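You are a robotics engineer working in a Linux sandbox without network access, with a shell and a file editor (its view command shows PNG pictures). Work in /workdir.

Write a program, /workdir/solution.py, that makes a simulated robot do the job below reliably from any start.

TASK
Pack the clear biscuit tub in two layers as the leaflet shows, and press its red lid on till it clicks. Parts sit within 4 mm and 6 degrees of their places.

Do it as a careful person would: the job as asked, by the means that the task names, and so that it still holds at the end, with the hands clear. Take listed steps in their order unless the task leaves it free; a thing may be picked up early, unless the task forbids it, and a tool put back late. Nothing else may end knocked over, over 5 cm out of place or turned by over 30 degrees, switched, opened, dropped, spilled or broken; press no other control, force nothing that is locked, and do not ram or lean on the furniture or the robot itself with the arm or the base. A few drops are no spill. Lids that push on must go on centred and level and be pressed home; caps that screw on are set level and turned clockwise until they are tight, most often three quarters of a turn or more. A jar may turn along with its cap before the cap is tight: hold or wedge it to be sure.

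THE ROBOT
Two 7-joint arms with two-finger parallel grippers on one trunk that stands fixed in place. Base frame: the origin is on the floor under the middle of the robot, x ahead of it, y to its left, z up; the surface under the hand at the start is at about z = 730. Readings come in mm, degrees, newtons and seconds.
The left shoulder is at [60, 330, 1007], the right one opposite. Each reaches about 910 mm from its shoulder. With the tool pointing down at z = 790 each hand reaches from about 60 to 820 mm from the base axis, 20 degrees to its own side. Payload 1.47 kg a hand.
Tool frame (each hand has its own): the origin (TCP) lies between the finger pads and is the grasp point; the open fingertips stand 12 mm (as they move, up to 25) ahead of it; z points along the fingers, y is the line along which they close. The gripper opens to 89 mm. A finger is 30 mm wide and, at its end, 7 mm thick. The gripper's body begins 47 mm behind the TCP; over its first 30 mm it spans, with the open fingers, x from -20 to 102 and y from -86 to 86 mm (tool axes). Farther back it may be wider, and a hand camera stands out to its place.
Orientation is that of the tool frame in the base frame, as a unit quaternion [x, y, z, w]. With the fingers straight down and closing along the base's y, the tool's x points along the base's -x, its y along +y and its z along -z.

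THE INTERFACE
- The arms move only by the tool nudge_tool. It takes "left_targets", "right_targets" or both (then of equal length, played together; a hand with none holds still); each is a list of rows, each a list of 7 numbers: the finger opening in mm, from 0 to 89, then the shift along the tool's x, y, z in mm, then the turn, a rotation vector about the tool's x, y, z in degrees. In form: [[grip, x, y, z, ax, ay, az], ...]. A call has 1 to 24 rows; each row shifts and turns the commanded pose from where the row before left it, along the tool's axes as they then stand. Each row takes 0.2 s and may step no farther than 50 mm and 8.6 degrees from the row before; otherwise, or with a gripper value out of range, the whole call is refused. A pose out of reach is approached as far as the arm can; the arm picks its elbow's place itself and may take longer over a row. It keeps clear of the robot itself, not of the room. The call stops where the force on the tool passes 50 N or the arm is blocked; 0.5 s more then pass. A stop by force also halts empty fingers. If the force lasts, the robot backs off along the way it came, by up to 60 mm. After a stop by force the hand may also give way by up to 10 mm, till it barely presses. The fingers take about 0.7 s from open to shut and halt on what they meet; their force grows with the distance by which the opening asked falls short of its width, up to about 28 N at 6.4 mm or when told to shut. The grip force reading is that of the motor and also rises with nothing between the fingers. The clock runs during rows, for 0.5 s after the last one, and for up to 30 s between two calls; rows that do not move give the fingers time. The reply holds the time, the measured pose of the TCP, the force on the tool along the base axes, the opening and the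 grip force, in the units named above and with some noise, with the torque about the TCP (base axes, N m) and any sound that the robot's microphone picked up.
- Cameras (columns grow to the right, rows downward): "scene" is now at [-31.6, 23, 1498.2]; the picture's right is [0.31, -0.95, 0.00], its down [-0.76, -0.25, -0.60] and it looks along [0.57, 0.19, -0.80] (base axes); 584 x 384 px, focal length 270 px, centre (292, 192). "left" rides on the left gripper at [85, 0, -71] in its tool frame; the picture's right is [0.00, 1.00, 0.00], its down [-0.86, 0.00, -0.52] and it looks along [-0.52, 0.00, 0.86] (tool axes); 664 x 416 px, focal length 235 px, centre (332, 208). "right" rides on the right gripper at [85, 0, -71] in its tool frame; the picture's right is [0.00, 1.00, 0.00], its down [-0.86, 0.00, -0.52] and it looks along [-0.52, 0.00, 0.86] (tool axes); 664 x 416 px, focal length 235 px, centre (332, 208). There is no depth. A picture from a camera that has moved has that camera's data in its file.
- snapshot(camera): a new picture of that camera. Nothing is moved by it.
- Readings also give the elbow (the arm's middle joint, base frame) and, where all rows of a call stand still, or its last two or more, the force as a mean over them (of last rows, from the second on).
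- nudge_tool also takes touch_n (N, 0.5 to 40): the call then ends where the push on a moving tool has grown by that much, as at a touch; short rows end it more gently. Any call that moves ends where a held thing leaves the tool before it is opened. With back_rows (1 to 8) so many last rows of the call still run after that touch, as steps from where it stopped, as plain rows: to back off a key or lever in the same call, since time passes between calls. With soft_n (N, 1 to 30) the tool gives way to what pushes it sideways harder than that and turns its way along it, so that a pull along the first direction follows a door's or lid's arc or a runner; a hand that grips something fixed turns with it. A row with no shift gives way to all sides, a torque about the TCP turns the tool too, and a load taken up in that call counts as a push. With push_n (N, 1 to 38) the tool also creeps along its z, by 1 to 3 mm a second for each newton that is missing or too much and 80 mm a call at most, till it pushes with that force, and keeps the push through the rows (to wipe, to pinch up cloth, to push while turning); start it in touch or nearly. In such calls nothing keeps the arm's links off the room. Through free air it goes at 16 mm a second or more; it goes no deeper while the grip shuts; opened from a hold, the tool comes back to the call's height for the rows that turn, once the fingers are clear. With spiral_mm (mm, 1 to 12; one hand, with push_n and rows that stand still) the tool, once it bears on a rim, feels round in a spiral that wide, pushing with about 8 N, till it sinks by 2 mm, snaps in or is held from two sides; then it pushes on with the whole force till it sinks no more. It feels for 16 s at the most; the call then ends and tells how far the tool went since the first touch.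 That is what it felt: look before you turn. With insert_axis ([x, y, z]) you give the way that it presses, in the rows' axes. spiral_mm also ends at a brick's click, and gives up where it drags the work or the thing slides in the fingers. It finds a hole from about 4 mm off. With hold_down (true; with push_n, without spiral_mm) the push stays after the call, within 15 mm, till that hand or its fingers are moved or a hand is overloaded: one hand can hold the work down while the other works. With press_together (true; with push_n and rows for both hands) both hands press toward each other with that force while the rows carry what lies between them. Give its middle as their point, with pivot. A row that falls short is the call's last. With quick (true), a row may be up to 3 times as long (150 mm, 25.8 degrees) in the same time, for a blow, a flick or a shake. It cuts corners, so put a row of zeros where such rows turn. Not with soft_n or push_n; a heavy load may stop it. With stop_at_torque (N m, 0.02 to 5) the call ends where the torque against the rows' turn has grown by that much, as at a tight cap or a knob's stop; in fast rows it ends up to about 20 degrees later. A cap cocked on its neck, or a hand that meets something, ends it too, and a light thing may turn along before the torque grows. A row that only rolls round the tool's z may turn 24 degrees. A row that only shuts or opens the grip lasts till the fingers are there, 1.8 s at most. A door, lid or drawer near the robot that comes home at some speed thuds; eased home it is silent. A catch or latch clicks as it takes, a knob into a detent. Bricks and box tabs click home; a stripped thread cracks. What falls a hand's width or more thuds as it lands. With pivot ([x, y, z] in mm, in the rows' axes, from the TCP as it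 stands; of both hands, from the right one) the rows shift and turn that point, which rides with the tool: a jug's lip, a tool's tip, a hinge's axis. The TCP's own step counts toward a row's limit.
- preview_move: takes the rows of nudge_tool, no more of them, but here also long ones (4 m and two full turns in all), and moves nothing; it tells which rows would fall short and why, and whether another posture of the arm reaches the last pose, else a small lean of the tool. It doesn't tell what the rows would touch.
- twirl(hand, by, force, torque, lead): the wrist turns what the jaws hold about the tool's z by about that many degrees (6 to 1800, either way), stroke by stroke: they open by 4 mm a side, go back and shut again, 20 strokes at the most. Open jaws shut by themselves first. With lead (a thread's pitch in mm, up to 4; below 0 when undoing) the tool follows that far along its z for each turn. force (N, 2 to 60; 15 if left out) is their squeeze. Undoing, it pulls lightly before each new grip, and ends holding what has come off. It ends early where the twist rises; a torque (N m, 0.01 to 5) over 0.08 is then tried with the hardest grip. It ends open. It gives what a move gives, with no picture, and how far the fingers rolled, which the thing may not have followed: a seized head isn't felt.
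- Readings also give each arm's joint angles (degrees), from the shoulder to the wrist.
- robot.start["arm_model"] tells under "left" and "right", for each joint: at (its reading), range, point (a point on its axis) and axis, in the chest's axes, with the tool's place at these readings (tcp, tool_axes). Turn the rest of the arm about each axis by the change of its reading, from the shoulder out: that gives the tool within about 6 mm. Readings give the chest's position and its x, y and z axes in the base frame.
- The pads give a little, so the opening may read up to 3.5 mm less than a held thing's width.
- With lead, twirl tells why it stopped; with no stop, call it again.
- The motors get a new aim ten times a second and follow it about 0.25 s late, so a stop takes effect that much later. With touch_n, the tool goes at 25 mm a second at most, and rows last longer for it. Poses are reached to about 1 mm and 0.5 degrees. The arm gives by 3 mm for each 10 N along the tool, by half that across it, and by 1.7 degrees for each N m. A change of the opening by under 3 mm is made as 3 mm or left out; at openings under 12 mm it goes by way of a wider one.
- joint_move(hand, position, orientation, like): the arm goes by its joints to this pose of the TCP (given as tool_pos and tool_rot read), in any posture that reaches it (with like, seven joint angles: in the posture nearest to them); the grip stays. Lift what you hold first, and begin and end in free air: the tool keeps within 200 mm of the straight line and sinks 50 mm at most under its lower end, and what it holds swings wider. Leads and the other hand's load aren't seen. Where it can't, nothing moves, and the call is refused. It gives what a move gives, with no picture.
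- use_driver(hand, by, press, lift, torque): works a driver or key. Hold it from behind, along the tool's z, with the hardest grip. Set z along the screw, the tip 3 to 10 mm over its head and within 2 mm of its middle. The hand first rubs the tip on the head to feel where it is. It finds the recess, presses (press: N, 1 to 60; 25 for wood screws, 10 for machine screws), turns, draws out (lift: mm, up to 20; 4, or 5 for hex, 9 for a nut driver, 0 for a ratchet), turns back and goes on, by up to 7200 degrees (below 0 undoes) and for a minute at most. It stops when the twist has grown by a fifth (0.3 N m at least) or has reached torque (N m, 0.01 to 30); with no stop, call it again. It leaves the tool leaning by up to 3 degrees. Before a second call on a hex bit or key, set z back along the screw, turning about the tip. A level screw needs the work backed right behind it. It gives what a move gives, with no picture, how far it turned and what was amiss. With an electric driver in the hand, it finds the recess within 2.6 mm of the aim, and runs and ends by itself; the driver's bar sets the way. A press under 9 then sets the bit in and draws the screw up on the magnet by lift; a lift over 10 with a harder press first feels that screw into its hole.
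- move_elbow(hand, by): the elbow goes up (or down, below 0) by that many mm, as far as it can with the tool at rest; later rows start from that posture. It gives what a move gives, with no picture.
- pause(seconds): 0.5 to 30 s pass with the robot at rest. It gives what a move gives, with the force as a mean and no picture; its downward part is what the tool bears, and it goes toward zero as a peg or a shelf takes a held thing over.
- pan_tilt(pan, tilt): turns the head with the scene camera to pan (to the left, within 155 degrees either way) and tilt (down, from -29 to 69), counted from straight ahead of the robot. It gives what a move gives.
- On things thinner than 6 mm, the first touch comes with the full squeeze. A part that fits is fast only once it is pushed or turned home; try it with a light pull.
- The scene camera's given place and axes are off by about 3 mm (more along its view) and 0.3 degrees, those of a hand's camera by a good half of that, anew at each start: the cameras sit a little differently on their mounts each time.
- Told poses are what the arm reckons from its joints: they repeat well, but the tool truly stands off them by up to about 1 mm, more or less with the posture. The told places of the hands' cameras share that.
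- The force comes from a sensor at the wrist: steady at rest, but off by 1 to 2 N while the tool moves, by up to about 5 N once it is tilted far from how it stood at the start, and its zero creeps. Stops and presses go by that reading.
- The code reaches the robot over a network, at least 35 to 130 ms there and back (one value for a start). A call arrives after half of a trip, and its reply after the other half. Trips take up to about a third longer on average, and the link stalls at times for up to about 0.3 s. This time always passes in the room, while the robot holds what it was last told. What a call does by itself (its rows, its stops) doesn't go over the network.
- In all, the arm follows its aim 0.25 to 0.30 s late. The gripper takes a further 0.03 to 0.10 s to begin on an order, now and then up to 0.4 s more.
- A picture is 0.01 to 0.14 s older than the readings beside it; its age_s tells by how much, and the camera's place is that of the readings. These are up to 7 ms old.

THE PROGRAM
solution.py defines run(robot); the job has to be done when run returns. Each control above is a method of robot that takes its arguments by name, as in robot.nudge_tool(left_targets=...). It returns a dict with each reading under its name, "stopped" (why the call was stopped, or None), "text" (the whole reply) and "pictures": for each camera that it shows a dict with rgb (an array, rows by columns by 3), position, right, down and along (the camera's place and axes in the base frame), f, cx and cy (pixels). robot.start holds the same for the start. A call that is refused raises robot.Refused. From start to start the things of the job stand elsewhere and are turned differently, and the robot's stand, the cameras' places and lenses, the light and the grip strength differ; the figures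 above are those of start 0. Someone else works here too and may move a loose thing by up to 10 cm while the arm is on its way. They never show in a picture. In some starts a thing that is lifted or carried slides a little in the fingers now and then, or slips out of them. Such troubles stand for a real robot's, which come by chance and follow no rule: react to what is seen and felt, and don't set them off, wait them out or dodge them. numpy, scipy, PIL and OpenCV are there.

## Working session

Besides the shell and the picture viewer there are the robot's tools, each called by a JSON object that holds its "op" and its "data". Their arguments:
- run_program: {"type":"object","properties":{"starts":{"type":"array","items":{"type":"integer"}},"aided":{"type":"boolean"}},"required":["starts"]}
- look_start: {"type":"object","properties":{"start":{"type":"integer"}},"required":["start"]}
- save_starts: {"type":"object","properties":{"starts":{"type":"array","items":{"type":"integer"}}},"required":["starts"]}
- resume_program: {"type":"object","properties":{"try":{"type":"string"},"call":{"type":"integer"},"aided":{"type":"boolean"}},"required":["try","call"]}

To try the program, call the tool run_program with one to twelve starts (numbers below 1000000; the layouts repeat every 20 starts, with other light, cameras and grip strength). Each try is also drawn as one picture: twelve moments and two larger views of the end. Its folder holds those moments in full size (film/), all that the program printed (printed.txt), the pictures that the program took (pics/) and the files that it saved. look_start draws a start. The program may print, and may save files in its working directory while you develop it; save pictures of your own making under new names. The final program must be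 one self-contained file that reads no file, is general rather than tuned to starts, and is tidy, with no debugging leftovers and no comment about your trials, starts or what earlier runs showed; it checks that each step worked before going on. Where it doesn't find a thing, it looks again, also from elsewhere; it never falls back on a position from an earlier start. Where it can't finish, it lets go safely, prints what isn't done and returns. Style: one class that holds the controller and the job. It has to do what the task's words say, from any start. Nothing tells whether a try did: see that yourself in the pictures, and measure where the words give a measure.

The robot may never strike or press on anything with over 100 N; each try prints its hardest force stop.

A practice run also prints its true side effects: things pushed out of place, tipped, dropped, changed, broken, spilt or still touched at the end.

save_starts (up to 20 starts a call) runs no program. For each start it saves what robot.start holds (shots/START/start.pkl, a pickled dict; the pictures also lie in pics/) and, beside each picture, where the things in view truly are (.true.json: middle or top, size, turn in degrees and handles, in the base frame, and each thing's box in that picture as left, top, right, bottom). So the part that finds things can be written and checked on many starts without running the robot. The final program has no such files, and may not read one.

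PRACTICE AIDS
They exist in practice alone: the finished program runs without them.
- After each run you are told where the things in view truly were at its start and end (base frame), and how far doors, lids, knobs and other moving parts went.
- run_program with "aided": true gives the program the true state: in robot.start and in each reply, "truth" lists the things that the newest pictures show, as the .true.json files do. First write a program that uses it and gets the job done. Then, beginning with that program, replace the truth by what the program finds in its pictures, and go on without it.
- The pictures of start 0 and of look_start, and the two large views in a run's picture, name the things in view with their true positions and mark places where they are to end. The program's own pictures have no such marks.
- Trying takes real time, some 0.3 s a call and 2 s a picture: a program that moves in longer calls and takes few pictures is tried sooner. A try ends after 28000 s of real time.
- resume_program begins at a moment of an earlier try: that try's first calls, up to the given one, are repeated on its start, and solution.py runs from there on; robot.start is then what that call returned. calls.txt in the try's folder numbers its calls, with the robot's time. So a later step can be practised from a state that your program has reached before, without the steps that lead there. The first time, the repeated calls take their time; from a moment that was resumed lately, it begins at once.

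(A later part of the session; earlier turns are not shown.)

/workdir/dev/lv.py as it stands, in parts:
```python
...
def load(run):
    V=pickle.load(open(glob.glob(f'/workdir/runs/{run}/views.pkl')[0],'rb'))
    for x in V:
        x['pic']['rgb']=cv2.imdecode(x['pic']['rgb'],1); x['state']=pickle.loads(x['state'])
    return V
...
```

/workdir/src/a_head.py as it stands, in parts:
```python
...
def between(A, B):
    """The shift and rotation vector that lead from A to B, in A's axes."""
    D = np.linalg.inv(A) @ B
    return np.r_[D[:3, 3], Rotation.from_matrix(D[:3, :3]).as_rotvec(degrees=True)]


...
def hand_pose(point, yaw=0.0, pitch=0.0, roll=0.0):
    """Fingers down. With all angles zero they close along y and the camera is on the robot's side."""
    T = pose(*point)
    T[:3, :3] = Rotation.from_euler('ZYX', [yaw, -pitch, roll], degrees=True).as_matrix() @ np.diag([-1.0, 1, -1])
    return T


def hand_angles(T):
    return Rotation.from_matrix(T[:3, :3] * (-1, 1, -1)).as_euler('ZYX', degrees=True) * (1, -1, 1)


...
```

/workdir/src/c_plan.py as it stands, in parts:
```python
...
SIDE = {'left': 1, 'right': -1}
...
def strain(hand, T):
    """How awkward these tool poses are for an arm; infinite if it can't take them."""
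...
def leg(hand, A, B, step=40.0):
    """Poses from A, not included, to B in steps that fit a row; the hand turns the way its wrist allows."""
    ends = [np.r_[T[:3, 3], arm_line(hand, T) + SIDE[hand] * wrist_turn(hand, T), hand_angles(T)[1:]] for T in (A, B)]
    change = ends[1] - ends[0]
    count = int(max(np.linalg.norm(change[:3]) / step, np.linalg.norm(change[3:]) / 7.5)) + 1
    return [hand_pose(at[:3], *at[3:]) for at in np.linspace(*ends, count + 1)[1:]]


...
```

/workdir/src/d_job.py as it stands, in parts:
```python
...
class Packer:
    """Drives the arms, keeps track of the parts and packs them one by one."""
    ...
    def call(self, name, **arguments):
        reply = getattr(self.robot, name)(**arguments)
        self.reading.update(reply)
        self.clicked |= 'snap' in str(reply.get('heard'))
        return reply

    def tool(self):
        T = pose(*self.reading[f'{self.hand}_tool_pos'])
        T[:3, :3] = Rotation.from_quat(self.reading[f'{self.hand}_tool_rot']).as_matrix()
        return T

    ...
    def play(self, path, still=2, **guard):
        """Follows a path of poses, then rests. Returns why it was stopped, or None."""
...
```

```bash
cd /workdir; cat src/c_plan.py
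```

```text
# ---------------------------------------------------------------- the parts and their places

NAMES = {'tub': 'tub', 'wells': 'well insert', 'biscuit': 'pineapple biscuit', 'ribs': 'ribbed insert',
         'stick': 'cheese stick', 'lid': 'lid'}
ORDER = ('wells', 'biscuit', 'ribs', 'stick', 'lid')
RIM = 62.0                                            # the tub's height
SHEET = 4.0                                           # how far a baking sheet lifts what lies on it
SAFE = TABLE + RIM + 14                               # nothing that travels hangs lower than this
SEAT = {'wells': 4.0, 'ribs': 33.0, 'lid': 55.5}      # the height of their undersides in the packed tub
LAYER = {'biscuit': 'wells', 'stick': 'ribs'}
SLOTS = {'biscuit': [pose(x, y, 3) for y in (28, -28) for x in (-50, 50, 0)],
         'stick': [pose(x, 0, 3, 90) for x in (-56, 56, -23, 23)]}

# The upright blocks that a part is made of: x, y, half length, half width, corner radius, height.
BLOCKS = {
    'wells': [(0, 0, 79.5, 54.5, 9, 3), (0, 0, 16, 5, 1, 28)] + [(x, y, 4, 4, 4, 29) for x in (-71, 71) for y in (-47, 47)],
    'ribs': [(0, 0, 79.5, 54.5, 9, 3), (0, 0, 4, 15, 1, 23)],
    'lid': [(0, 0, 87.5, 62.5, 12, 10), (0, 0, 30, 8, 1, 35)],
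    'biscuit': [(0, 0, 15, 15, 15, 20)],
    'stick': [(0, 0, 29.5, 8, 3, 15)],
    'tub': [(0, y, 84, 1.5, 0, RIM) for y in (-57.5, 57.5)] + [(x, 0, 1.5, 59, 0, RIM) for x in (-82.5, 82.5)]
           + [(x, y, 4, 4, 3, RIM) for x in (-81, 81) for y in (-56, 56)],
}


def part_pieces(kind, T):
    """Corners of a part's blocks."""
    return [apply(T, box((x - a, x + a), (y - b, y + b), (0, top))) for x, y, a, b, _, top in BLOCKS[kind]]


def clearance(points, parts, wall):
    """For each set of points, the least distance to these parts and to the leaflet.

    The parts count as solid below their tops, so the result also holds for the way straight up. The leaflet leans back
    by about 20 degrees from its foot, which is no nearer than x = wall.
    """
    gaps = ((wall - points[..., 0]) * 0.94 + (points[..., 2] - TABLE) * 0.34).min(axis=-1)
    heights = points[..., 2].reshape(-1, points.shape[-2]).min(axis=0)
    for kind, T in parts:
        for x, y, a, b, radius, top in BLOCKS[kind]:
            low = heights < T[2, 3] + top + 10
            if low.any():
                local = apply(np.linalg.inv(T), points[..., low, :]) - (x, y, top)
                side, above = plan_distance(local, (a, b), radius), local[..., 2]
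                gap = np.hypot(np.maximum(side, 0), np.maximum(above, 0)) + np.minimum(np.maximum(side, above), 0)
                gaps = np.minimum(gaps, gap.min(axis=-1))
    return gaps


def rear(kind, T):
    """How far from the robot a part extends."""
    return apply(T, SHAPES[kind].points)[:, 0].max()


# ---------------------------------------------------------------- grasps and reach

SIDE = {'left': 1, 'right': -1}


def make_grasp(yaw, pitch, roll, width, centre, depth, floor, cost, squeeze, spare):
    """The tool's pose in a part's frame: the pads reach up to depth past the centre, but stay above the floor."""
    G = hand_pose((0, 0, 0), yaw, pitch, roll)
    drop = 15 * abs(G[2, 0]) + (width / 2 + 7) * abs(G[2, 1])
    depth = min(depth, (centre[2] - floor - drop) / -G[2, 2])
    G[:3, 3] = np.array(centre) + (depth - tip_lead(width)) * G[:3, 2]
    return Record(pose=G, width=width, depth=depth, ask=max(width - squeeze, 0), wide=width + spare,
                  loose=width + min(spare, 5), cost=cost + (pitch / 12) ** 2 + (roll / 8) ** 2)


def all_grasps():
    grasps = {kind: [] for kind in NAMES}
    for pitch in (-15, -10, -5, 0, 5, 10, 15, 20, 25, 30):
        for kind, yaw, width, height, floor, cost in (
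                ('wells', 0, 10, 20, 10, 0), ('wells', 90, 32, 20, 8, 0.5), ('ribs', 90, 8, 17, 9, 0),
                ('ribs', 0, 30, 17, 6, 0.5), ('lid', 90, 60, 25, 13, 0), ('lid', 0, 16, 25, 13, 1.5)):
            grasps[kind].append(make_grasp(yaw, pitch, 0, width, (0, 0, height), 15, floor, cost, 20, 14))
        grasps['stick'].append(make_grasp(90, pitch, 0, 58, (0, 0, 10), 4, 3.5, 0.3, 4.5, 10))
        for along, roll in product((0, -26, 26), (0, -5, 5)):
            grasps['stick'].append(make_grasp(0, pitch, roll, 15.5, (along, 0, 10), 4, 3.5, abs(along) / 20, 4.5, 10))
        for roll in (0, -5, 5, -8, 8, -11, 11):
            grasps['biscuit'].append(make_grasp(0, pitch, roll, 28.5, (0, 0, 8), 2.5, 1.2, 0, 3.5, 11))
    return {kind: [grasp for grasp in options if grasp.depth >= 0] for kind, options in grasps.items()}


GRASPS = all_grasps()


def arm_line(hand, T):
    """The direction from an arm's shoulder to its tool."""
    return np.degrees(np.arctan2(T[..., 1, 3] - 330 * SIDE[hand], T[..., 0, 3] - 60))


def wrist_turn(hand, T):
    """The hand's yaw from the line of its arm, counted the way in which its wrist has room."""
    yaw = np.degrees(np.arctan2(-T[..., 1, 0], -T[..., 0, 0]))
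    return wrap(SIDE[hand] * (yaw - arm_line(hand, T)) - 95) + 95


def strain(hand, T):
    """How awkward these tool poses are for an arm; infinite if it can't take them."""
    axis = T[..., :3, 2]
    wrist = T[..., :3, 3] - 247 * axis - (60, 330 * SIDE[hand], 1007)
    along = np.sum(wrist * axis, axis=-1)
    stretch = np.hypot(along, np.linalg.norm(wrist - along[..., None] * axis, axis=-1) - 76)
    turn = abs(wrist_turn(hand, T) - 95)
    cost = (np.maximum(stretch - 590, 0) / 25) ** 2 + (np.maximum(turn - 80, 0) / 20) ** 2
    return np.where((stretch < 638) & (turn < 103), cost, np.inf)


def leg(hand, A, B, step=40.0):
    """Poses from A, not included, to B in steps that fit a row; the hand turns the way its wrist allows."""
    ends = [np.r_[T[:3, 3], arm_line(hand, T) + SIDE[hand] * wrist_turn(hand, T), hand_angles(T)[1:]] for T in (A, B)]
    change = ends[1] - ends[0]
    count = int(max(np.linalg.norm(change[:3]) / step, np.linalg.norm(change[3:]) / 7.5)) + 1
    return [hand_pose(at[:3], *at[3:]) for at in np.linspace(*ends, count + 1)[1:]]


def turns_of(kind):
    """The turns about the vertical that leave a part looking the same."""
    return np.array([pose(yaw=yaw) for yaw in range(0, 360, 5 if kind == 'biscuit' else 180)])


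def hover(T, cloud, height):
    """The pose straight above T at which the lowest of these tool points is at the height."""
    return shifted(T, z=height - apply(T, cloud)[:, 2].min())


def posture_costs(hand, poses, lift):
    """The strain of working at these poses and above them; hands whose camera is on the robot's side see better."""
    return np.maximum(strain(hand, poses), strain(hand, pose(z=lift) @ poses)) + 0.3 * (1 + poses[:, 0, 0])


def best_pose(poses, costs, opening, parts, wall):
    """The cheapest of these tool poses once the room round the gripper is counted in: its cost and its index."""
    usable = np.flatnonzero(np.isfinite(costs))
    for cloud in (gripper_cloud(opening)[::12], gripper_cloud(opening)):
        if not len(usable):
            return np.inf, None
        room = clearance(cloud @ np.swapaxes(poses[usable, :3, :3], 1, 2) + poses[usable, None, :3, 3], parts, wall)
        totals = costs[usable] + np.where(room > 0.3, np.maximum(4 - room, 0) ** 2, np.inf)
        order = np.argsort(totals)[:12]
        usable, least = usable[order[np.isfinite(totals[order])]], totals.min()
    return (least, usable[0]) if len(usable) else (np.inf, None)


def plan_transfers(kind, source, target, parts, wall, hands):
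    """The best few ways to take a part from the source to the target; hands tells the extra cost of each hand.

    A plan has a hand, a grasp, and the turns of the part's frame at which that grasp is used at either end.
    """
    options, turns = [], turns_of(kind)
    for hand, grasp in product(hands, GRASPS[kind]):
        ends = [T @ turns @ grasp.pose for T in (source, target)]
        costs = [posture_costs(hand, poses, SAFE + 15 - T[2, 3]) for poses, T in zip(ends, (source, target))]
        options.append((grasp.cost + hands[hand] + costs[0].min() + costs[1].min(), hand, grasp, ends, costs))
    nearby = [[(other, T) for other, T in parts if np.linalg.norm(T[:2, 3] - end[:2, 3]) < SHAPES[other].half[0] + reach]
              for end, reach in ((source, 110), (target, 60))]
    plans = []
    for least, hand, grasp, ends, costs in sorted(options, key=lambda option: option[0]):
        if not np.isfinite(least) or (len(plans) >= 4 and least > plans[0].cost):
            break
        put_cost, put = best_pose(ends[1], costs[1], grasp.loose, nearby[1], wall)
        if put is not None:
            take_cost, take = best_pose(ends[0], costs[0], grasp.wide, nearby[0], max(wall, rear(kind, source) + 8))
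            if take is not None:
                plans.append(Record(hand=hand, grasp=grasp, take=turns[take], put=turns[put],
                                    cost=grasp.cost + hands[hand] + take_cost + put_cost))
                plans.sort(key=lambda plan: plan.cost)
    return plans[:6]
```

```bash
cd /workdir; cat src/d_job.py; cat dev/hooks.py; cat build.sh dev/lg.sh
```

```text
# ---------------------------------------------------------------- the job

OPEN = 89.0
FIELD = (620, 30), (300, 560)                         # the middle and half size of the table area that is searched


class Trouble(Exception):
    """A step didn't work."""


class Packer:
    """Drives the arms, keeps track of the parts and packs them one by one."""

    def __init__(self, robot):
        self.robot = robot
        self.reading = dict(robot.start)
        self.grip = {hand: OPEN for hand in SIDE}
        self.table, self.mount = {}, {}               # per camera: the table's colour and the camera's place
        self.hand = 'left'                            # the hand that is at work
        self.held = None                              # the part in that hand, posed in the tool frame
        self.loose = []                               # the parts that aren't packed yet
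        self.placed = {}                              # the poses of the tub and of the layers in it
        self.filled = {kind: set() for kind in SLOTS}
        self.wall = np.inf
        self.clicked = False

    # ------------------------------------------------------------ moving

    def call(self, name, **arguments):
        reply = getattr(self.robot, name)(**arguments)
        self.reading.update(reply)
        self.clicked |= 'snap' in str(reply.get('heard'))
        return reply

    def tool(self):
        T = pose(*self.reading[f'{self.hand}_tool_pos'])
        T[:3, :3] = Rotation.from_quat(self.reading[f'{self.hand}_tool_rot']).as_matrix()
        return T

    def opening(self):
        return self.reading[f'{self.hand}_opening']

    def rows(self, path, still=0):
        steps = [between(A, B) for A, B in zip([self.tool(), *path], path)] + [np.zeros(6)] * still
        return [[float(self.grip[self.hand]), *map(float, step)] for step in steps]

    def play(self, path, still=2, **guard):
        """Follows a path of poses, then rests. Returns why it was stopped, or None."""
        rows = self.rows(path, still)
        for first in range(0, len(rows), 24):
            stopped = self.call('nudge_tool', **{f'{self.hand}_targets': rows[first:first + 24]}, **guard)['stopped']
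            if stopped:
                return stopped
        return None

        self.grip[self.hand] = opening
        self.play([], still=3)

    def cloud(self):
        """Points on the hand and on what it holds, in the tool frame."""
        pieces = part_pieces(self.held.kind, self.held.pose) if self.held else []
        return np.concatenate([gripper_cloud(round(self.opening())), gripper_cloud(round(self.grip[self.hand])), *pieces])

    def ceiling(self):
        """The height above which the hands can travel freely."""
        return max([SAFE] + [piece[:, 2].max() + 14 for part in self.obstacles() for piece in part_pieces(*part)])

    def above(self, T):
        return hover(T, self.cloud(), self.ceiling())

    def travel(self, goal):
        """Goes to a pose in free air: straight up first, then across, keeping off the parts and the leaflet."""
        for _ in range(3):
            cloud, ceiling, start = self.cloud(), self.ceiling(), self.tool()
            top = shifted(start, z=max(self.above(start)[2, 3] - start[2, 3], 0))
            way = [start, top]
            for T in leg(self.hand, top, goal)[:-1]:
                points = apply(T, cloud)
                way.append(shifted(T, x=min(clearance(points, [], self.wall) - 8, 0),
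                                   z=max(ceiling - points[:, 2].min(), 0)))
            way.append(goal)
            stopped = self.play([T for A, B in zip(way, way[1:]) for T in leg(self.hand, A, B, 45)])
            self.check_hold()
            if not stopped or np.linalg.norm(between(self.tool(), goal)) < 4:
                return
        raise Trouble(f'the {self.hand} arm was stopped on its way: {stopped}')

    def align(self, goal, within=0.7):
        """Goes straight to a pose close by, and trims the arm's error away."""
        for _ in range(4):
            shift, turn = (goal - self.tool())[:3, 3], between(self.tool(), goal)[3:]
            if np.linalg.norm(shift * (1, 1, 0.3)) < within and np.linalg.norm(turn) < 0.8 * within:
                break
            self.play(leg(self.hand, self.tool(), goal, 15))
            self.check_hold()

    def lower(self, goal, beyond=0.0, touch=2.5):
        """Feels its way down to a pose, and by so much beyond it. Returns how far above the pose the tool ended."""
        height = self.tool()[2, 3] - goal[2, 3]
        heights = np.r_[np.arange(height - 5, 6, -5), np.arange(min(height - 1.5, 6), -beyond, -1.5), -beyond]
        self.play([shifted(goal, z=z) for z in heights], touch_n=touch)
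        return self.tool()[2, 3] - goal[2, 3]

    def rise(self, by):
        self.play(leg(self.hand, self.tool(), shifted(self.tool(), z=by), 12))

    def park(self):
        self.travel(hand_pose((380, 520 * SIDE[self.hand], 1000), 60 * SIDE[self.hand]))

    def use(self, hand):
        if hand != self.hand:
            self.park()
            self.hand = hand

    def can_reach(self, poses):
        path = [T for A, B in zip([self.tool(), *poses], poses) for way in [leg(self.hand, A, B)] for T in way[::-8][::-1]]
        return 'fall short' not in self.robot.preview_move(**{f'{self.hand}_targets': self.rows(path)})['text']

    # ------------------------------------------------------------ looking

    def snap(self):
        return self.call('snapshot', camera=self.hand)['pictures'][self.hand]

    def view(self, picture):
        T = self.tool()
        view = make_view(picture, T @ self.mount[self.hand], self.table[self.hand])
        view.tool = T
        return hide(view, [apply(T, piece) for piece in gripper_pieces(self.opening())])

    def look(self):
        return self.view(self.snap())

    def past_held(self, view):
        return hide(view, part_pieces(self.held.kind, view.tool @ self.held.pose)) if self.held else view

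    def calibrate(self):
        """Learns the table's colour and the camera's true place from where the hand is. Returns its view."""
        pictures = [self.robot.start['pictures'][self.hand]]
        for shift in (40, -80, 40, 0):
            pictures.append(self.snap())
            self.table[self.hand] = table_colour(pictures[-1]['rgb'])
            self.mount[self.hand] = find_mount(pictures, self.opening(), self.table[self.hand])
            if self.mount[self.hand] is not None:
                return self.view(pictures[-1])
            self.travel(shifted(self.tool(), y=shift))
        raise Trouble(f"the {self.hand} camera can't make out its own fingers")

    def survey(self):
        """Looks over the table with both hands and notes where the parts are."""
        views = []
        for self.hand, y in (('right', -200), ('left', 260)):
            self.travel(hand_pose((490, y, 1000), 0, -6))
            views.append(self.calibrate())
        self.hand = 'right'
        self.park()
        self.hand = 'left'
        for kind in ORDER:
            self.note(kind, locate(views, kind, TABLE + (SHEET if kind in SLOTS else 0), *FIELD))
        self.find_tub(views)

    def note(self, kind, results):
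        """Adds the parts that were found to the loose ones, in place of those already noted there."""
        for result in results:
            self.loose = [part for part in self.loose
                          if part.kind != kind or np.linalg.norm((part.pose - result.pose)[:2, 3]) > 14]
            self.loose.append(Record(kind=kind, pose=result.pose))

    def find_tub(self, views):
        """Looks from above at the places where these views suggest the empty tub."""
        farthest = max((part.pose[0, 3] for part in self.loose), default=FIELD[0][0]) + 80
        for guess in candidates(views, 'tub', TABLE, *FIELD):
            if guess[0, 3] > farthest:
                continue
            self.wall = rear('tub', guess)
            self.travel(hand_pose((guess[0, 3] - 45, guess[1, 3], 900), 0, 10))
            found = locate([self.look()], 'tub', TABLE, guess[:2, 3], (150, 170))
            if found:
                self.set_tub(found[0].pose)
                self.wall = rear('tub', self.placed['tub']) + 8
                return
        raise Trouble("the tub wasn't found")

    def set_tub(self, T):
        self.placed['tub'] = pose(T[0, 3], T[1, 3], TABLE, wrap(yaw_of(T) + 90, 180) - 90)

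    def vantage(self, T):
        """The pose near T from which the camera sees the tub's rim best, past the hand and what it holds."""
        cloud, tub, best = self.cloud(), self.placed['tub'], (np.inf, T)
        blank = Record(camera=self.mount[self.hand], f=235.0, centre=np.array([332, 208]), tool=np.eye(4),
                       seen=np.pad(np.ones((400, 648), np.uint8), 8))
        blank = self.past_held(hide(blank, gripper_pieces(self.opening())))
        for x, y, z in product(range(-90, 91, 15), range(-90, 91, 15), (0, 25, 50)):
            at = shifted(T, x, y, z)
            points, normals = contour(SHAPES['tub'], tub, (at @ blank.camera)[:3, 3])
            local = apply(np.linalg.inv(at) @ tub, points)
            weights = sample(blank.seen, project(blank, local)) * (150 / np.linalg.norm(local - blank.camera[:3, 3], axis=1)) ** 2
            sides = np.maximum(np.c_[normals[:, :2], -normals[:, :2]], 0).T ** 2 @ weights
            cost = np.sum(10 / (sides[:2] + sides[2:] + 0.1)) - 0.2 * np.tanh(sides / 8).sum() + np.hypot(x, y) / 600
            cost += strain(self.hand, at) / 20
            if cost < best[0] and clearance(apply(at, cloud), [], self.wall) > 6:
                best = cost, at
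        return best[1]

    # ------------------------------------------------------------ what is where

    def places(self, kind):
        """The poses in which the parts of a kind belong."""
        if kind in SLOTS:
            return [self.placed[LAYER[kind]] @ slot for slot in SLOTS[kind]]
        return [self.placed['tub'] @ pose(z=SEAT[kind])]

    def obstacles(self, but=None):
        packed = [(kind, self.places(kind)[slot]) for kind in SLOTS for slot in self.filled[kind]]
        return [(part.kind, part.pose) for part in self.loose if part is not but] + list(self.placed.items()) + packed

    # ------------------------------------------------------------ handling

    def check_hold(self):
        if self.held and self.opening() < self.held.grasp.width - 2.2:
            kind, self.held = self.held.kind, None
            raise Trouble(f'the {NAMES[kind]} slipped out of the fingers')

    def choose_plan(self, part, target):
        hands = {hand: float(hand != self.hand) for hand in SIDE}
        for plan in plan_transfers(part.kind, part.pose, target, self.obstacles(part), self.wall, hands):
            self.use(plan.hand)
            take, put = part.pose @ plan.take @ plan.grasp.pose, target @ plan.put @ plan.grasp.pose
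            if self.can_reach([self.above(take), take, shifted(take, z=80), shifted(put, z=SAFE + 10 - target[2, 3]), put]):
                return plan
        raise Trouble(f'no arm can bring the {NAMES[part.kind]} to its place')

    def take(self, part, plan):
        kind, grasp = part.kind, plan.grasp
        aim = plan.take @ grasp.pose
        self.grip[self.hand] = grasp.wide
        self.travel(self.above(part.pose @ aim))
        views = [self.look()]
        result = measure(views[0], kind, part.pose)
        if not convincing(result):
            self.loose = [other for other in self.loose if other is not part]
            raise Trouble(f"the {NAMES[kind]} isn't where it was")
        part.pose = result.pose
        self.align(shifted(part.pose @ aim, z=24), 2)
        views.insert(0, self.look())
        result = fit(views, SHAPES[kind], part.pose, (3, 3, 4, 0, 0, 0 if kind == 'biscuit' else 3))
        if not convincing(measure(views[0], kind, part.pose, 2, 1), 0.35):
            self.loose = [other for other in self.loose if other is not part]
            raise Trouble(f"the {NAMES[kind]} isn't where it was")
        part.pose = result.pose
        self.align(shifted(part.pose @ aim, z=22))
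        if self.lower(part.pose @ aim) > 2.5:
            raise Trouble(f'the fingers met something on the way to the {NAMES[kind]}')
        self.set_grip(grasp.ask)
        if abs(self.opening() - grasp.width) > 2.2:
            raise Trouble(f"the {NAMES[kind]} isn't well between the fingers")
        self.loose = [other for other in self.loose if other is not part]
        self.held = Record(kind=kind, grasp=grasp, pose=np.linalg.inv(aim) @ plan.take)

    def see_held(self, view):
        result = measure_held(view, self.held.kind, self.held.pose)
        if convincing(result, 0.6):
            self.held.pose = np.linalg.inv(view.tool) @ result.pose

    def see_base(self, view, kind):
        view = self.past_held(view)
        if kind in SLOTS:
            layer = LAYER[kind]
            result = measure(view, layer, self.placed[layer], 4, 2)
            if convincing(result, 0.4):
                self.placed[layer] = result.pose
        else:
            result = measure(view, 'tub', self.placed['tub'], 3, 1.5)
            if convincing(result, 0.4):
                self.set_tub(result.pose)

    def contact(self):
        """Presses lightly on what the held part has met. Returns where that is, in the frame of the tub."""
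        self.rise(3)
        idle = np.r_[self.reading[f'{self.hand}_force'], self.reading[f'{self.hand}_moment']]
        self.play([shifted(self.tool(), z=z) for z in (-2.5, -4.5, -6)], still=3)
        load = np.r_[self.reading[f'{self.hand}_force'], self.reading[f'{self.hand}_moment']] - idle
        lever = np.array([-load[4], load[3], 0]) * 1000 / max(load[2], 1.0)
        return apply(np.linalg.inv(self.placed['tub']), self.tool()[:3, 3] + lever)[:2]

    def enter(self, place):
        """Lowers the held plate past the tub's rim to its seat; where it catches, it is moved over a little."""
        kind, offset = self.held.kind, np.zeros(2)
        entry = RIM - SEAT[kind]
        for _ in range(8):
            self.align(shifted(place @ np.linalg.inv(self.held.pose), *offset, entry + 5), 1.5)
            self.see_held(self.look())
            goal = shifted(place @ np.linalg.inv(self.held.pose), *offset)
            self.align(shifted(goal, z=entry + 3), 0.45)
            height = self.lower(goal, beyond=5)
            if height < 3:
                return
            if abs(height - entry) > 5:
                break
            offset += (self.tool() - goal)[:2, 3]
            side = self.contact() / SHAPES['tub'].half
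            side = np.sign(side) * (abs(side) > 0.6 * abs(side).max())
            away = side / np.linalg.norm(side) * (1.2 if kind == 'lid' else -1.2)
            offset += self.placed['tub'][:2, :2] @ away
            self.rise(7)
        raise Trouble(f'the {NAMES[kind]} caught on something {height:.0f} mm above its place')

    def put(self, plan, slot):
        kind = self.held.kind

        def goal():
            return self.places(kind)[slot] @ plan.put @ np.linalg.inv(self.held.pose)

        self.travel(self.vantage(self.above(goal())) if kind in SEAT else self.above(goal()))
        view = self.look()
        self.see_held(view)
        self.see_base(view, kind)
        if kind in SEAT:
            self.travel(self.above(goal()))
            self.enter(self.places(kind)[slot] @ plan.put)
        else:
            self.align(self.above(goal()))
            height = self.lower(goal(), beyond=6)
            if height > 8:
                raise Trouble(f'the {NAMES[kind]} caught on something {height:.0f} mm above its place')
        if kind == 'lid':
            self.lower(self.tool(), beyond=16, touch=12)
        self.held = None
        self.set_grip(plan.grasp.loose)
        if kind in SLOTS:
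            self.filled[kind].add(slot)
        else:
            self.placed[kind] = self.places(kind)[slot]
        self.travel(self.above(self.tool()))
        view = self.look()
        layer = LAYER.get(kind, kind)
        result = measure(view, layer, self.placed[layer], 4, 2)
        if convincing(result, 0.4):
            self.placed[layer] = result.pose

    def open_slots(self, kind):
        if kind in SLOTS:
            return [slot for slot in range(len(SLOTS[kind])) if slot not in self.filled[kind]]
        return [] if kind in self.placed else [0]

    def missing(self, kind):
        return len(self.open_slots(kind)) - sum(part.kind == kind for part in self.loose)

    def search(self, kind, near):
        """Looks for lost parts round a point, from ever farther off."""
        for x, y, z in ((-20, 0, 900), (-40, 0, 1000), (-60, 120, 960), (-60, -120, 960)):
            self.grip[self.hand] = OPEN
            self.travel(hand_pose((min(near[0] + x, 560), near[1] + y, z), 0, 0))
            self.note(kind, locate([self.look()], kind, TABLE + (SHEET if kind in SLOTS else 0), near, (170, 170)))
            if self.missing(kind) <= 0:
                return

    def pack(self):
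        self.survey()
        for kind in ORDER:
            for _ in range(len(self.open_slots(kind)) + 3):
                if not self.open_slots(kind):
                    break
                slot = self.open_slots(kind)[0]
                target = self.places(kind)[slot]
                part = min((part for part in self.loose if part.kind == kind),
                           key=lambda part: np.linalg.norm((part.pose - target)[:2, 3]))
                try:
                    plan = self.choose_plan(part, target)
                    self.take(part, plan)
                    self.put(plan, slot)
                except Trouble:
                    if self.held:
                        raise
                    self.loose = [other for other in self.loose if other is not part]
                    self.set_grip(plan.grasp.wide)
                    self.search(kind, self.tool()[:2, 3])
                    if self.missing(kind) > 0:
                        raise
        self.park()


def run(robot):
    try:
        Packer(robot).pack()
    except Trouble as trouble:
        print('Not done:', trouble)


# ================= development hooks (not part of the final program)
import pickle as _pk, traceback as _tb, time as _time
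_KIND={'biscuit tub':'tub','well insert':'wells','ribbed insert':'ribs','tub lid':'lid','pineapple biscuit':'biscuit','cheese stick':'stick'}
_G=Record(log=open('dev.log','w'),views=[],calls=0,packer=None,truth=[],depth=0)
np.set_printoptions(precision=1,suppress=True,linewidth=200)
def _say(*a):
    print('%d'%_G.calls,*a,file=_G.log,flush=True)
def _tp(t):
    k=_KIND[t['name']]
    return pose(*t['centre'][:2],t['foot_top_z'][0],t['yaw']+(90 if k=='stick' else 0))
def _err(kind,T):
    c=[t for t in _G.truth if _KIND.get(t['name'])==kind]
    if not c: return ''
    t=min(c,key=lambda t:np.linalg.norm((_tp(t)-T)[:3,3])); X=_tp(t)
    return 'ERR %s %s tilt %s'%((T-X)[:3,3],'' if kind=='biscuit' else '%.1f'%wrap(yaw_of(T)-yaw_of(X),180),t['tilt'])
def _f(T): return '%s y%.1f t%.1f'%(T[:3,3],yaw_of(T),tilt_of(T))
_call=Packer.call
def _call2(self,name,**k):
    _G.packer=self
    r=_call(self,name,**k); _G.calls+=1; h=self.hand
    if 'truth' in r: _G.truth=r['truth']
    if name=='snapshot':
        p=r['pictures'][k['camera']]; import inspect
        _G.views.append(dict(call=_G.calls,hand=h,camera=k['camera'],pic={**p,'rgb':cv2.imencode('.png',p['rgb'])[1]},tool=self.tool(),opening=self.opening(),truth=r.get('truth'),
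            where=[f.function for f in inspect.stack()[1:7] if not f.function.startswith(('_','<'))],
            state=_pk.dumps({n:getattr(self,n) for n in ('table','mount','held','loose','placed','filled','wall')})))
        _say('  snap',len(_G.views)-1,h[0],self.tool()[:3,3],hand_angles(self.tool()))
    elif r.get('stopped') or r.get('heard'):
        _say('  !',name,self.tool()[:3,3],'F',r.get(h+'_force'),'M',r.get(h+'_moment'),'open',self.opening(),(r.get('stopped') or '')[:110],r.get('heard') or '')
    return r
Packer.call=_call2
_fit=fit
def fit(views,shape,T,spread):
    r=_fit(views,shape,T,spread); kind=[k for k,v in SHAPES.items() if v is shape]
    if not _G.depth: _say('    fit',kind[0] if kind else 'other',len(views),_f(r.pose),'sh %.2f vis %.2f dbt %.2f'%(r.share,r.visible,r.doubt[:2].max()),_err(kind[0],r.pose) if kind else '')
    return r
_locate=locate
def locate(views,kind,*a,**k):
    _G.depth+=1; R=_locate(views,kind,*a,**k); _G.depth-=1
    _say('  locate',kind,len(R),[(*r.pose[:3,3].round().astype(int).tolist(),round(float(r.share),2)) for r in R])
    return R
def _wrap(name,show):
    if not hasattr(Packer,name): return
    f=getattr(Packer,name)
    def g(self,*a,**k):
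        r=f(self,*a,**k); _say(name,show(self,r,*a,**k)); return r
    setattr(Packer,name,g)
_wrap('lower',lambda s,r,goal,*a,**k:'h %.1f xy %s F %s M %s'%(r,(s.tool()-goal)[:2,3],s.reading[s.hand+'_force'],s.reading[s.hand+'_moment']))
_wrap('align',lambda s,r,goal,*a,**k:between(s.tool(),goal))
_wrap('set_grip',lambda s,r,o:'%.1f -> %s %s'%(o,s.opening(),s.reading[s.hand+'_gripper_force']))
_wrap('contact',lambda s,r:'%s F %s'%(r,s.reading[s.hand+'_force']))
_wrap('see_held',lambda s,r,v:between(np.linalg.inv(s.held.grasp.pose),s.held.pose@np.linalg.inv(s.held.turn)) if hasattr(s.held,'turn') else s.held.pose[:3,3])
_wrap('can_reach',lambda s,r,p:r)
_wrap('choose_plan',lambda s,r,part,target:'== %s %s %s w%.0f take %s put %s cost %.1f'%(part.kind,part.pose[:3,3],r.hand,r.grasp.width,hand_angles(part.pose@r.take@r.grasp.pose),hand_angles(target@r.put@r.grasp.pose),r.cost))
def _ti(self,*a):
    Exception.__init__(self,*a); _say('TROUBLE',*a); print('T',_G.calls,*a)
Trouble.__init__=_ti
_run=run
class _Proxy:
    def __init__(s,r): s._r=r
    def __getattr__(s,n): return getattr(s._r,n)
    def preview_move(s,**k):
        r=s._r.preview_move(**k); _G.calls+=1
        if 'fall short' in r['text']: _say('  preview',len(list(k.values())[0]),r['text'][:260])
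        return r
def run(robot):
    t0=_time.time()
    try: _run(_Proxy(robot))
    except Exception: print(_tb.format_exc()[-1200:]); _say(_tb.format_exc())
    _pk.dump(_G.views,open('views.pkl','wb'))
    print('calls',_G.calls,'pics',len(_G.views),'real %.0f'%(_time.time()-t0),'robot',_G.packer.reading['time'],'click',_G.packer.clicked)
#!/bin/bash
cd /workdir; cat src/a_head.py src/b_vision.py src/c_plan.py src/d_job.py > solution.py
[ "$1" = final ] || cat dev/hooks.py >> solution.py
python3 -m py_compile solution.py && wc -l solution.py
#!/bin/bash
# lg.sh run from to [filter]
awk -v a=${2:-0} -v b=${3:-9999} '$1>=a && $1<=b' /workdir/runs/$1/dev.log | grep -v can_reach | grep -E "${4:-.}" | sed 's/  */ /g; s/\[ /[/g; s/ \]/]/g; s/stopped in row/row/; s/the force on the tool changed by as much as was asked.*/touch/; s/nudge_tool //' | cut -c1-190
```

```bash
cd /workdir; dev/lg.sh 018_start2 0 70 'choose_plan|preview|snap|locate'; echo; dev/lg.sh 018_start5 0 110 'choose_plan|preview|locate'; ls runs/018_start2; python3 - <<'E'
import pickle
s=pickle.load(open('/workdir/shots/0/start.pkl','rb'))
import pprint
pprint.pprint(s['arm_model'],width=200)
E
```

```text
2 snap 0 r [489.8 -200. 1000.1] [0.1 -5.8 0.2]
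4 snap 1 l [489.7 260. 1000.1] [0.2 -6. 0.]
5 locate wells 1 [(484, 311, 730, 0.97)]
5 locate biscuit 6 [(538, -197, 734, 1.0), (539, -138, 734, 1.0), (479, -195, 734, 1.0), (480, -136, 734, 1.0), (482, -77, 734, 0.99), (541, -79, 734, 0.98)]
5 locate ribs 1 [(637, 341, 730, 1.0)]
5 locate stick 4 [(495, 85, 734, 0.88), (489, 133, 734, 0.88), (496, 39, 734, 0.86), (486, 180, 734, 0.84)]
5 locate lid 1 [(658, -104, 729, 1.0)]
7 snap 2 l [580.6 114.5 899.7] [-0.3 9.9 0.]
7 locate tub 1 [(627, 114, 730, 0.78)]
8 choose_plan == wells [484.3 310.7 729.7] left w10 take [87.5 -0. 0.] put [93. -0. 0.] cost 0.6
10 snap 3 l [483.4 310.6 831.] [87.7 -0. 0.]
12 snap 4 l [483.9 310.8 788.7] [87.6 -0. 0.]
17 snap 5 l [611.7 129.2 840.9] [92.9 0.1 -0.1]
20 snap 6 l [627.3 112.9 836.9] [92.9 0.1 -0.1]
28 snap 7 l [627.1 112.7 831.] [92.9 -0. -0.5]
29 preview 6 left hand would fall short: row 2, 3, 4 (row 2: joint 1 at its end (1 is at the shoulder); short by 7.0 mm and 3.0 degrees; another posture of the arm reaches the last pose)
30 choose_plan == biscuit [540.6 -78.9 733.9] left w28 take [0. 20. -0.] put [43. 20. -0.] cost 9.2
32 snap 8 l [532.4 -79.4 834.] [-0. 19.8 0.2]
34 snap 9 l [535.8 -78.8 787.5] [-0. 20.3 0.2]
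39 snap 10 l [646.4 159.1 836.1] [42.8 20.2 0.4]
44 snap 11 l [647. 160.1 834.8] [42.7 20.3 -0.2]
45 choose_plan == biscuit [481.6 -77.4 733.9] left w28 take [-0. 5. -8.] put [-2.1 5. -8.] cost 8.9
47 snap 12 l [480.5 -74.8 834.5] [0. 4.9 -8.1]
49 snap 13 l [482.4 -74.3 787.5] [-0. 4.8 -7.9]
54 snap 14 l [655.8 68.4 835.6] [-2.2 5. -8.1]
58 snap 15 l [656.7 67.6 835.] [-2.1 5. -8.]
59 preview 5 left hand would fall short: row 1, 2, 3, 4 (row 1: joint 1 at its end (1 is at the shoulder); short by 60.0 mm and 2.0 degrees; another posture of the arm reaches the last pose)
60 preview 5 left hand would fall short: row 1, 2, 3, 4 (row 1: joint 1 at its end (1 is at the shoulder); short by 72.0 mm and 3.0 degrees; another posture of the arm reaches the last pose)
61 preview 5 left hand would fall short: row 1, 2, 3, 4 (row 1: joint 1 at its end (1 is at the shoulder); short by 48.0 mm and 1.0 degrees; another posture of the arm reaches the last pose)
62 preview 7 left hand would fall short: row 2, 3, 4, 5, 6 (row 2: joint 1 at its end (1 is at the shoulder); short by 63.0 mm and 18.0 degrees; another posture of the arm reaches the last p
65 snap 16 l [559.5 68.4 899.9] [0.2 0.2 -0.1]
65 locate biscuit 0 []
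67 snap 17 l [560.6 66.7 1000.4] [-0.2 -0.5 0.3]
67 locate biscuit 0 []
69 snap 18 l [560.1 187.6 959.1] [0.2 0.3 -0.2]
69 locate biscuit 0 []

5 locate wells 1 [(502, 367, 730, 0.97)]
5 locate biscuit 6 [(544, -160, 734, 1.0), (534, -43, 734, 1.0), (475, -47, 734, 1.0), (480, -106, 734, 1.0), (539, -101, 734, 1.0), (485, -165, 734, 1.0)]
5 locate ribs 1 [(643, 360, 730, 1.0)]
5 locate stick 3 [(473, 52, 734, 0.87), (474, 145, 734, 0.8), (474, 99, 734, 0.78)]
5 locate lid 1 [(660, -105, 729, 1.0)]
7 locate tub 0 []
9 locate tub 1 [(642, 141, 730, 0.82)]
10 choose_plan == wells [502.3 367.4 729.5] left w10 take [85.8 -0. 0.] put [96.9 -0. 0.] cost 0.6
31 preview 6 left hand would fall short: row 2, 3, 4 (row 2: joint 1 at its end (1 is at the shoulder); short by 18.0 mm and 8.0 degrees; another posture of the arm reaches the last pose)
32 choose_plan == biscuit [533.9 -42.8 733.9] left w28 take [-0. 20. 0.] put [42.2 20. -0.] cost 9.2
52 preview 6 left hand would fall short: row 1, 2, 3 (row 1: joint 1 at its end (1 is at the shoulder); short by 8.0 mm and 1.0 degrees; another posture of the arm reaches the last pose)
53 choose_plan == biscuit [539.1 -101.5 733.9] left w28 take [-0. 15. -5.] put [-23.1 15. -5.] cost 10.2
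68 choose_plan == biscuit [475.4 -47.3 733.9] left w28 take [0. 0. 0.] put [1.9 -0. -0.] cost 0.0
83 choose_plan == biscuit [480.2 -106.3 733.9] left w28 take [-0. 15. 0.] put [142. 15. 0.] cost 6.1
96 preview 6 left hand would fall short: row 2, 3, 4 (row 2: joint 1 at its end (1 is at the shoulder); short by 47.0 mm and 10.0 degrees; another posture of the arm reaches the last pose)
97 preview 6 left hand would fall short: row 2, 3, 4 (row 2: joint 1 at its end (1 is at the shoulder); short by 40.0 mm and 11.0 degrees; another posture of the arm reaches the last pose)
98 preview 6 left hand would fall short: row 2, 3, 4 (row 2: joint 1 at its end (1 is at the shoulder); short by 44.0 mm and 8.0 degrees; another posture of the arm reaches the last pose)
99 preview 6 left hand would fall short: row 2, 3, 4 (row 2: joint 1 at its end (1 is at the shoulder); short by 46.0 mm and 14.0 degrees; another posture of the arm reaches the last pose)
100 preview 6 left hand would fall short: row 2, 3, 4 (row 2: joint 1 at its end (1 is at the shoulder); short by 32.0 mm and 10.0 degrees; another posture of the arm reaches the last pose)
101 preview 6 left hand would fall short: row 2, 3, 4, 5 (row 2: joint 1 at its end (1 is at the shoulder); short by 47.0 mm and 8.0 degrees; another posture of the arm reaches the last pose
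104 locate biscuit 0 []
106 locate biscuit 0 []
108 locate biscuit 0 []
110 locate biscuit 0 []
calls.txt
dev.log
film
film.png
pics
printed.txt
solution.py
views.pkl
{'left': {'at': [70.13, -31.87, -41.37, 126.17, -20.81, 79.52, -142.8],
          'axis': [[0.0, 0.0, -1.0], [0.9405, 0.3398, 0.0], [0.1794, -0.4965, -0.8493], [0.5151, 0.7829, -0.3489], [-0.7825, 0.5956, 0.1814], [0.6057, 0.7957, 0.0004], [-0.0007, 0.0, 1.0]],
          'point': [[60.0, 330.0, 0.0], [60.0, 330.0, 0.0], [7.4, 475.5, 248.8], [51.4, 455.8, 269.6], [346.6, 265.7, 278.8], [346.6, 265.7, 278.8], [407.1, 219.7, 181.8]],
          'range': [[-175.0, 175.0], [-116.0, 118.0], [-175.0, 175.0], [-3.0, 181.0], [-175.0, 175.0], [-95.0, 178.0], [-175.0, 175.0]],
          'slides': [False, False, False, False, False, False, False],
          'tcp': [407.2, 219.7, 32.0],
          'tool_axes': [[-1.0, 0.0014, -0.0007], [0.0014, 1.0, 0.0], [0.0007, 0.0, -1.0]]},
 'right': {'at': [86.62, -19.92, -51.29, 111.84, -15.67, 81.14, -140.5],
           'axis': [[0.0, 0.0, 1.0], [-0.9983, 0.0589, 0.0], [-0.0201, -0.3401, 0.9402], [-0.5811, 0.7692, 0.2658], [0.7626, 0.6287, -0.1521], [-0.6362, 0.7715, -0.0012], [0.0023, 0.0004, -1.0]],
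           'point': [[60.0, -330.0, 0.0], [60.0, -330.0, 0.0], [54.1, -429.6, 275.5], [96.8, -401.2, 286.7], [380.1, -194.8, 308.4], [380.1, -194.8, 308.4], [438.9, -146.4, 211.5]],
           'range': [[-175.0, 175.0], [-116.0, 118.0], [-175.0, 175.0], [-3.0, 181.0], [-175.0, 175.0], [-95.0, 178.0], [-175.0, 175.0]],
           'slides': [False, False, False, False, False, False, False],
           'tcp': [439.3, -146.3, 61.7],
           'tool_axes': [[-1.0, -0.0002, -0.0023], [-0.0002, 1.0, 0.0004], [0.0023, 0.0004, -1.0]]}}
```

```bash
cd /workdir; sed -n 55,64p runs/018_start2/calls.txt | cut -c1-700; grep -n -i "heard\|click\|snap" runs/018_start4/calls.txt | grep -v snapshot | head; tail -8 runs/018_start4/calls.txt | cut -c1-500
```

```text
55 85.3 s nudge_tool
56 86.7 s nudge_tool
57 88.3 s nudge_tool
58 88.5 s snapshot
59 88.8 s preview_move
60 88.8 s preview_move
61 88.9 s preview_move
62 89.0 s preview_move
63 90.2 s nudge_tool
64 92.4 s nudge_tool
218 331.6 s snapshot
219 333.0 s nudge_tool
220 335.0 s nudge_tool
221 337.1 s nudge_tool
222 338.6 s nudge_tool
223 340.0 s nudge_tool
224 340.1 s snapshot
225 344.7 s nudge_tool
```

```bash
cd /workdir; cat src/a_head.py src/b_vision.py src/c_plan.py src/d_job.py > solution.py; cat >> solution.py <<'E'

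def run(robot):
    np.set_printoptions(precision=0,suppress=True,linewidth=200)
    p=Packer(robot)
    def show(tag):
        h=p.hand; print(tag,h[0],p.tool()[:3,3],hand_angles(p.tool()),'q',np.array(p.reading[h+'_joint angles']),'elb',np.array(p.reading[h+'_elbow']),'t',p.reading['time'])
    for p.hand,y in (('right',-200),('left',260)):
        s=SIDE[p.hand]
        T=hand_pose((490,y,1000),0,-6)
        q=np.array(p.reading[p.hand+'_joint angles'])
        like=[-50,20,70,*map(float,q[3:])]
        try:
            r=p.call('joint_move',hand=p.hand,position=list(map(float,T[:3,3])),orientation=list(map(float,Rotation.from_matrix(T[:3,:3]).as_quat())),like=like)
            print(r['text'][:200])
        except robot.Refused as e: print('refused',e)
        show('jm')
        for x,yy,z,yaw,pitch in ((540,-80,860,0,0),(650,160,860,0,20),(500,-150,860,0,0),(480,310,860,88,0),(650,60,860,90,0),(480,-100,860,0,0),(650,100,860,-20,10),(560,-60,860,-30,0),(700,50,860,140,15),(380,520,1000,60,0),(540,-80,860,0,0),(380,520,1000,60,0)):
            G=hand_pose((x,s*yy,z),s*yaw,pitch)
            st=p.play(leg(p.hand,p.tool(),G))
            show('%.0f %.1f'%(np.linalg.norm(between(p.tool(),G)),strain(p.hand,G)))
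            if st: print(st[:200])
E
```

```text
(no output)
```

{"op": "run_program", "data": {"starts": [2]}}

```text
start 2: the program ran to its end; ended at 88 s after 28 calls; force stops 0; side effects: none; picture: runs/019_start2/film.png
truly, at the start (base frame, mm): biscuit tub middle [627.0, 113.0, 761.0], turned 93.0 degrees; well insert middle [484.0, 310.0, 744.0], turned -92.0 degrees; ribbed insert middle [637.0, 340.0, 741.0], turned -104.0 degrees; pineapple biscuit middle [542.0, -80.0, 745.0], turned 88.0 degrees; pineapple biscuit middle [540.0, -139.0, 745.0], turned 128.0 degrees; pineapple biscuit middle [539.0, -198.0, 745.0], turned 168.0 degrees; pineapple biscuit middle [483.0, -78.0, 745.0], turned -152.0 degrees; pineapple biscuit middle [482.0, -137.0, 745.0], turned -112.0 degrees; pineapple biscuit middle [480.0, -196.0, 745.0], turned -72.0 degrees; cheese stick middle [488.0, 178.0, 741.0], turned -81.0 degrees; cheese stick middle [491.0, 131.0, 741.0], turned -90.0 degrees; cheese stick middle [494.0, 85.0, 741.0], turned -83.0 degrees; cheese stick middle [497.0, 38.0, 741.0], turned -92.0 degrees; tub lid middle [660.0, -105.0, 747.0], turned -90.0 degrees; biscuit sheet middle [511.0, -138.0, 734.0], turned -92.0 degrees; cheese stick sheet middle [493.0, 108.0, 734.0], turned -86.0 degrees
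truly, at the end (base frame, mm): biscuit tub middle [627.0, 113.0, 761.0], turned 93.0 degrees; well insert middle [484.0, 310.0, 744.0], turned -92.0 degrees; ribbed insert middle [637.0, 340.0, 741.0], turned -104.0 degrees; pineapple biscuit middle [542.0, -80.0, 745.0], turned 88.0 degrees; pineapple biscuit middle [540.0, -139.0, 745.0], turned 128.0 degrees; pineapple biscuit middle [539.0, -198.0, 745.0], turned 168.0 degrees; pineapple biscuit middle [483.0, -78.0, 745.0], turned -152.0 degrees; pineapple biscuit middle [482.0, -137.0, 745.0], turned -112.0 degrees; pineapple biscuit middle [480.0, -196.0, 745.0], turned -72.0 degrees; cheese stick middle [488.0, 178.0, 741.0], turned -81.0 degrees; cheese stick middle [491.0, 131.0, 741.0], turned -90.0 degrees; cheese stick middle [494.0, 85.0, 741.0], turned -83.0 degrees; cheese stick middle [497.0, 38.0, 741.0], turned -92.0 degrees; tub lid middle [660.0, -105.0, 747.0], turned -90.0 degrees; measuring cup middle [409.0, 587.0, 750.0], turned -84.0 degrees; chilled dough roll middle [487.0, -595.0, 759.0], turned 90.0 degrees
0.] [-0. -0.  0.] q [  12.   40.   44.   91.  -30.   62. -116.] elb [ 264. -250. 1209.] t 20.6
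1 0.5 r [651. -99. 860.] [20. 10.  0.] q [ -14.   40.   44.   94.  -35.   50. -158.] elb [ 279. -345. 1208.] t 23.0
1 0.1 r [560.  60. 860.] [30.  0. -0.] q [   7.   47.   45.   80.  -34.   67. -153.] elb [ 293. -262. 1180.] t 25.0
51 inf r [671. -28. 860.] [-105.   12.    0.] q [ 27.  71.  11.  23. -19.  95. -44.] elb [ 316. -187. 1055.] t 30.2
1 0.0 r [ 380. -520. 1001.] [-60.   0.  -0.] q [ -18.  -21.  -11.  132.   -4.   69. -147.] elb [   4. -323. 1299.] t 34.5
0 0.0 r [540.  80. 860.] [-0. -0. -0.] q [  26.   39.   20.   82.  -15.   62. -131.] elb [ 254. -217. 1203.] t 38.8
4 0.0 r [ 382. -521.  997.] [-60.  -0.   0.] q [ -19.  -20.  -11.  131.   -4.   68. -148.] elb [   9. -323. 1300.] t 43.0
time: 47.6
left_tool_pos: [490.2, 260.1, 1000.4]
left_tool_rot: [-0.001, 0.999, -0.002, -0.052]
left_force: [-0.1, -0.2, 0.3]
left_moment: [0.01, -0.01, -0.01]
left_opening: 88.8
left_gripper_force: 0
jm l [ 490.  260. 1000.] [ 0. -6. -0.] q [ -63.   67.  112.  108.  -55.  106. -126.] elb [ 220.  542. 1141.] t 47.6
2 0.0 l [539. -80. 858.] [ 0. -0.  0.] q [  -4.   71.   82.   78.  -70.   87. -108.] elb [ 342.  297. 1096.] t 50.6
1 0.0 l [650. 160. 861.] [-0. 20.  0.] q [ -44.   67.   84.  105.  -87.   69. -117.] elb [ 292.  480. 1117.] t 53.0
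1 0.0 l [ 501. -150.  860.] [ 0. -0.  0.] q [   8.   72.   81.   70.  -70.   89. -104.] elb [ 330.  238. 1091.] t 55.8
3 0.0 l [479. 310. 857.] [88. -0. -0.] q [-82.  63.  97. 131. -65.  77. -43.] elb [ 149.  579. 1144.] t 59.2
0 0.0 l [650.  60. 860.] [90. -0.  0.] q [-15.  68.  76.  72. -64.  84. -37.] elb [ 340.  351. 1106.] t 61.9
0 0.0 l [ 480. -100.  860.] [0. 0. 0.] q [ -5.  70.  85.  87. -70.  86. -99.] elb [ 340.  302. 1104.] t 65.7
1 0.5 l [650. 100. 860.] [-20.  10.  -0.] q [ -31.   73.   87.   90.  -79.   79. -141.] elb [ 328.  431. 1089.] t 68.1
1 0.1 l [559. -60. 860.] [-30.   0.   0.] q [  -6.   73.   85.   77.  -72.   89. -140.] elb [ 346.  308. 1088.] t 70.1
54 inf l [669.  27. 860.] [103.  12.   0.] q [ 21.  76.  62.  20. -67. 103. -39.] elb [ 315.  183. 1052.] t 75.3
3 0.0 l [ 377.  518. 1000.] [60. -0.  0.] q [-113.   76.  124.  126.  -58.  107.  -98.] elb [ -10.  602. 1106.] t 79.7
1 0.0 l [540. -80. 859.] [-0.  0.  0.] q [  -4.   69.   81.   78.  -68.   86. -108.] elb [ 340.  296. 1102.] t 83.9
2 0.0 l [381. 522. 999.] [60. -0.  0.] q [-114.   74.  123.  125.  -57.  106. -100.] elb [ -10.  599. 1113.] t 88.1
```

```bash
cd /workdir; head -22 runs/019_start2/printed.txt | cut -c1-200
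```

```text
time: 3.1
left_tool_pos: [554.0, 324.8, 1010.7]
left_tool_rot: [-0.001, 1.0, 0.001, 0.001]
left_force: [-0.2, -0.2, 0.1]
left_moment: [0.03, -0.02, 0.0]
left_opening: 88.8
left_gripper_force: 0.0
left
jm r [ 490. -200. 1000.] [-0. -6. -0.] q [ -24.   -1.   40.  111.    2.   75. -165.] elb [ 107. -314. 1300.] t 3.1
2 0.0 r [539.  81. 862.] [0. 0. 0.] q [  14.   43.   37.   81.  -27.   65. -125.] elb [ 276. -242. 1192.] t 5.7
1 0.0 r [ 650. -160.  860.] [ 0. 20. -0.] q [ -11.   27.   31.  109.  -36.   32. -137.] elb [ 236. -338. 1247.] t 8.1
1 0.0 r [500. 150. 861.] [0. 0. 0.] q [  24.   48.   37.   74.  -28.   68. -118.] elb [ 271. -203. 1174.] t 10.9
2 0.0 r [ 479. -310.  859.] [-88.  -0.  -0.] q [-18.  -0.  21. 137.   0.  44. -90.] elb [ 111. -327. 1300.] t 14.3
1 0.0 r [650. -61. 860.] [-90.   0.   0.] q [ 10.  43.  22.  76. -17.  64. -56.] elb [ 289. -272. 1188.] t 16.9
1 0.0 r [480. 100. 860.] [-0. -0.  0.] q [  12.   40.   44.   91.  -30.   62. -116.] elb [ 264. -250. 1209.] t 20.6
1 0.5 r [651. -99. 860.] [20. 10.  0.] q [ -14.   40.   44.   94.  -35.   50. -158.] elb [ 279. -345. 1208.] t 23.0
1 0.1 r [560.  60. 860.] [30.  0. -0.] q [   7.   47.   45.   80.  -34.   67. -153.] elb [ 293. -262. 1180.] t 25.0
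51 inf r [671. -28. 860.] [-105.   12.    0.] q [ 27.  71.  11.  23. -19.  95. -44.] elb [ 316. -187. 1055.] t 30.2
1 0.0 r [ 380. -520. 1001.] [-60.   0.  -0.] q [ -18.  -21.  -11.  132.   -4.   69. -147.] elb [   4. -323. 1299.] t 34.5
0 0.0 r [540.  80. 860.] [-0. -0. -0.] q [  26.   39.   20.   82.  -15.   62. -131.] elb [ 254. -217. 1203.] t 38.8
4 0.0 r [ 382. -521.  997.] [-60.  -0.   0.] q [ -19.  -20.  -11.  131.   -4.   68. -148.] elb [   9. -323. 1300.] t 43.0
time: 47.6
```

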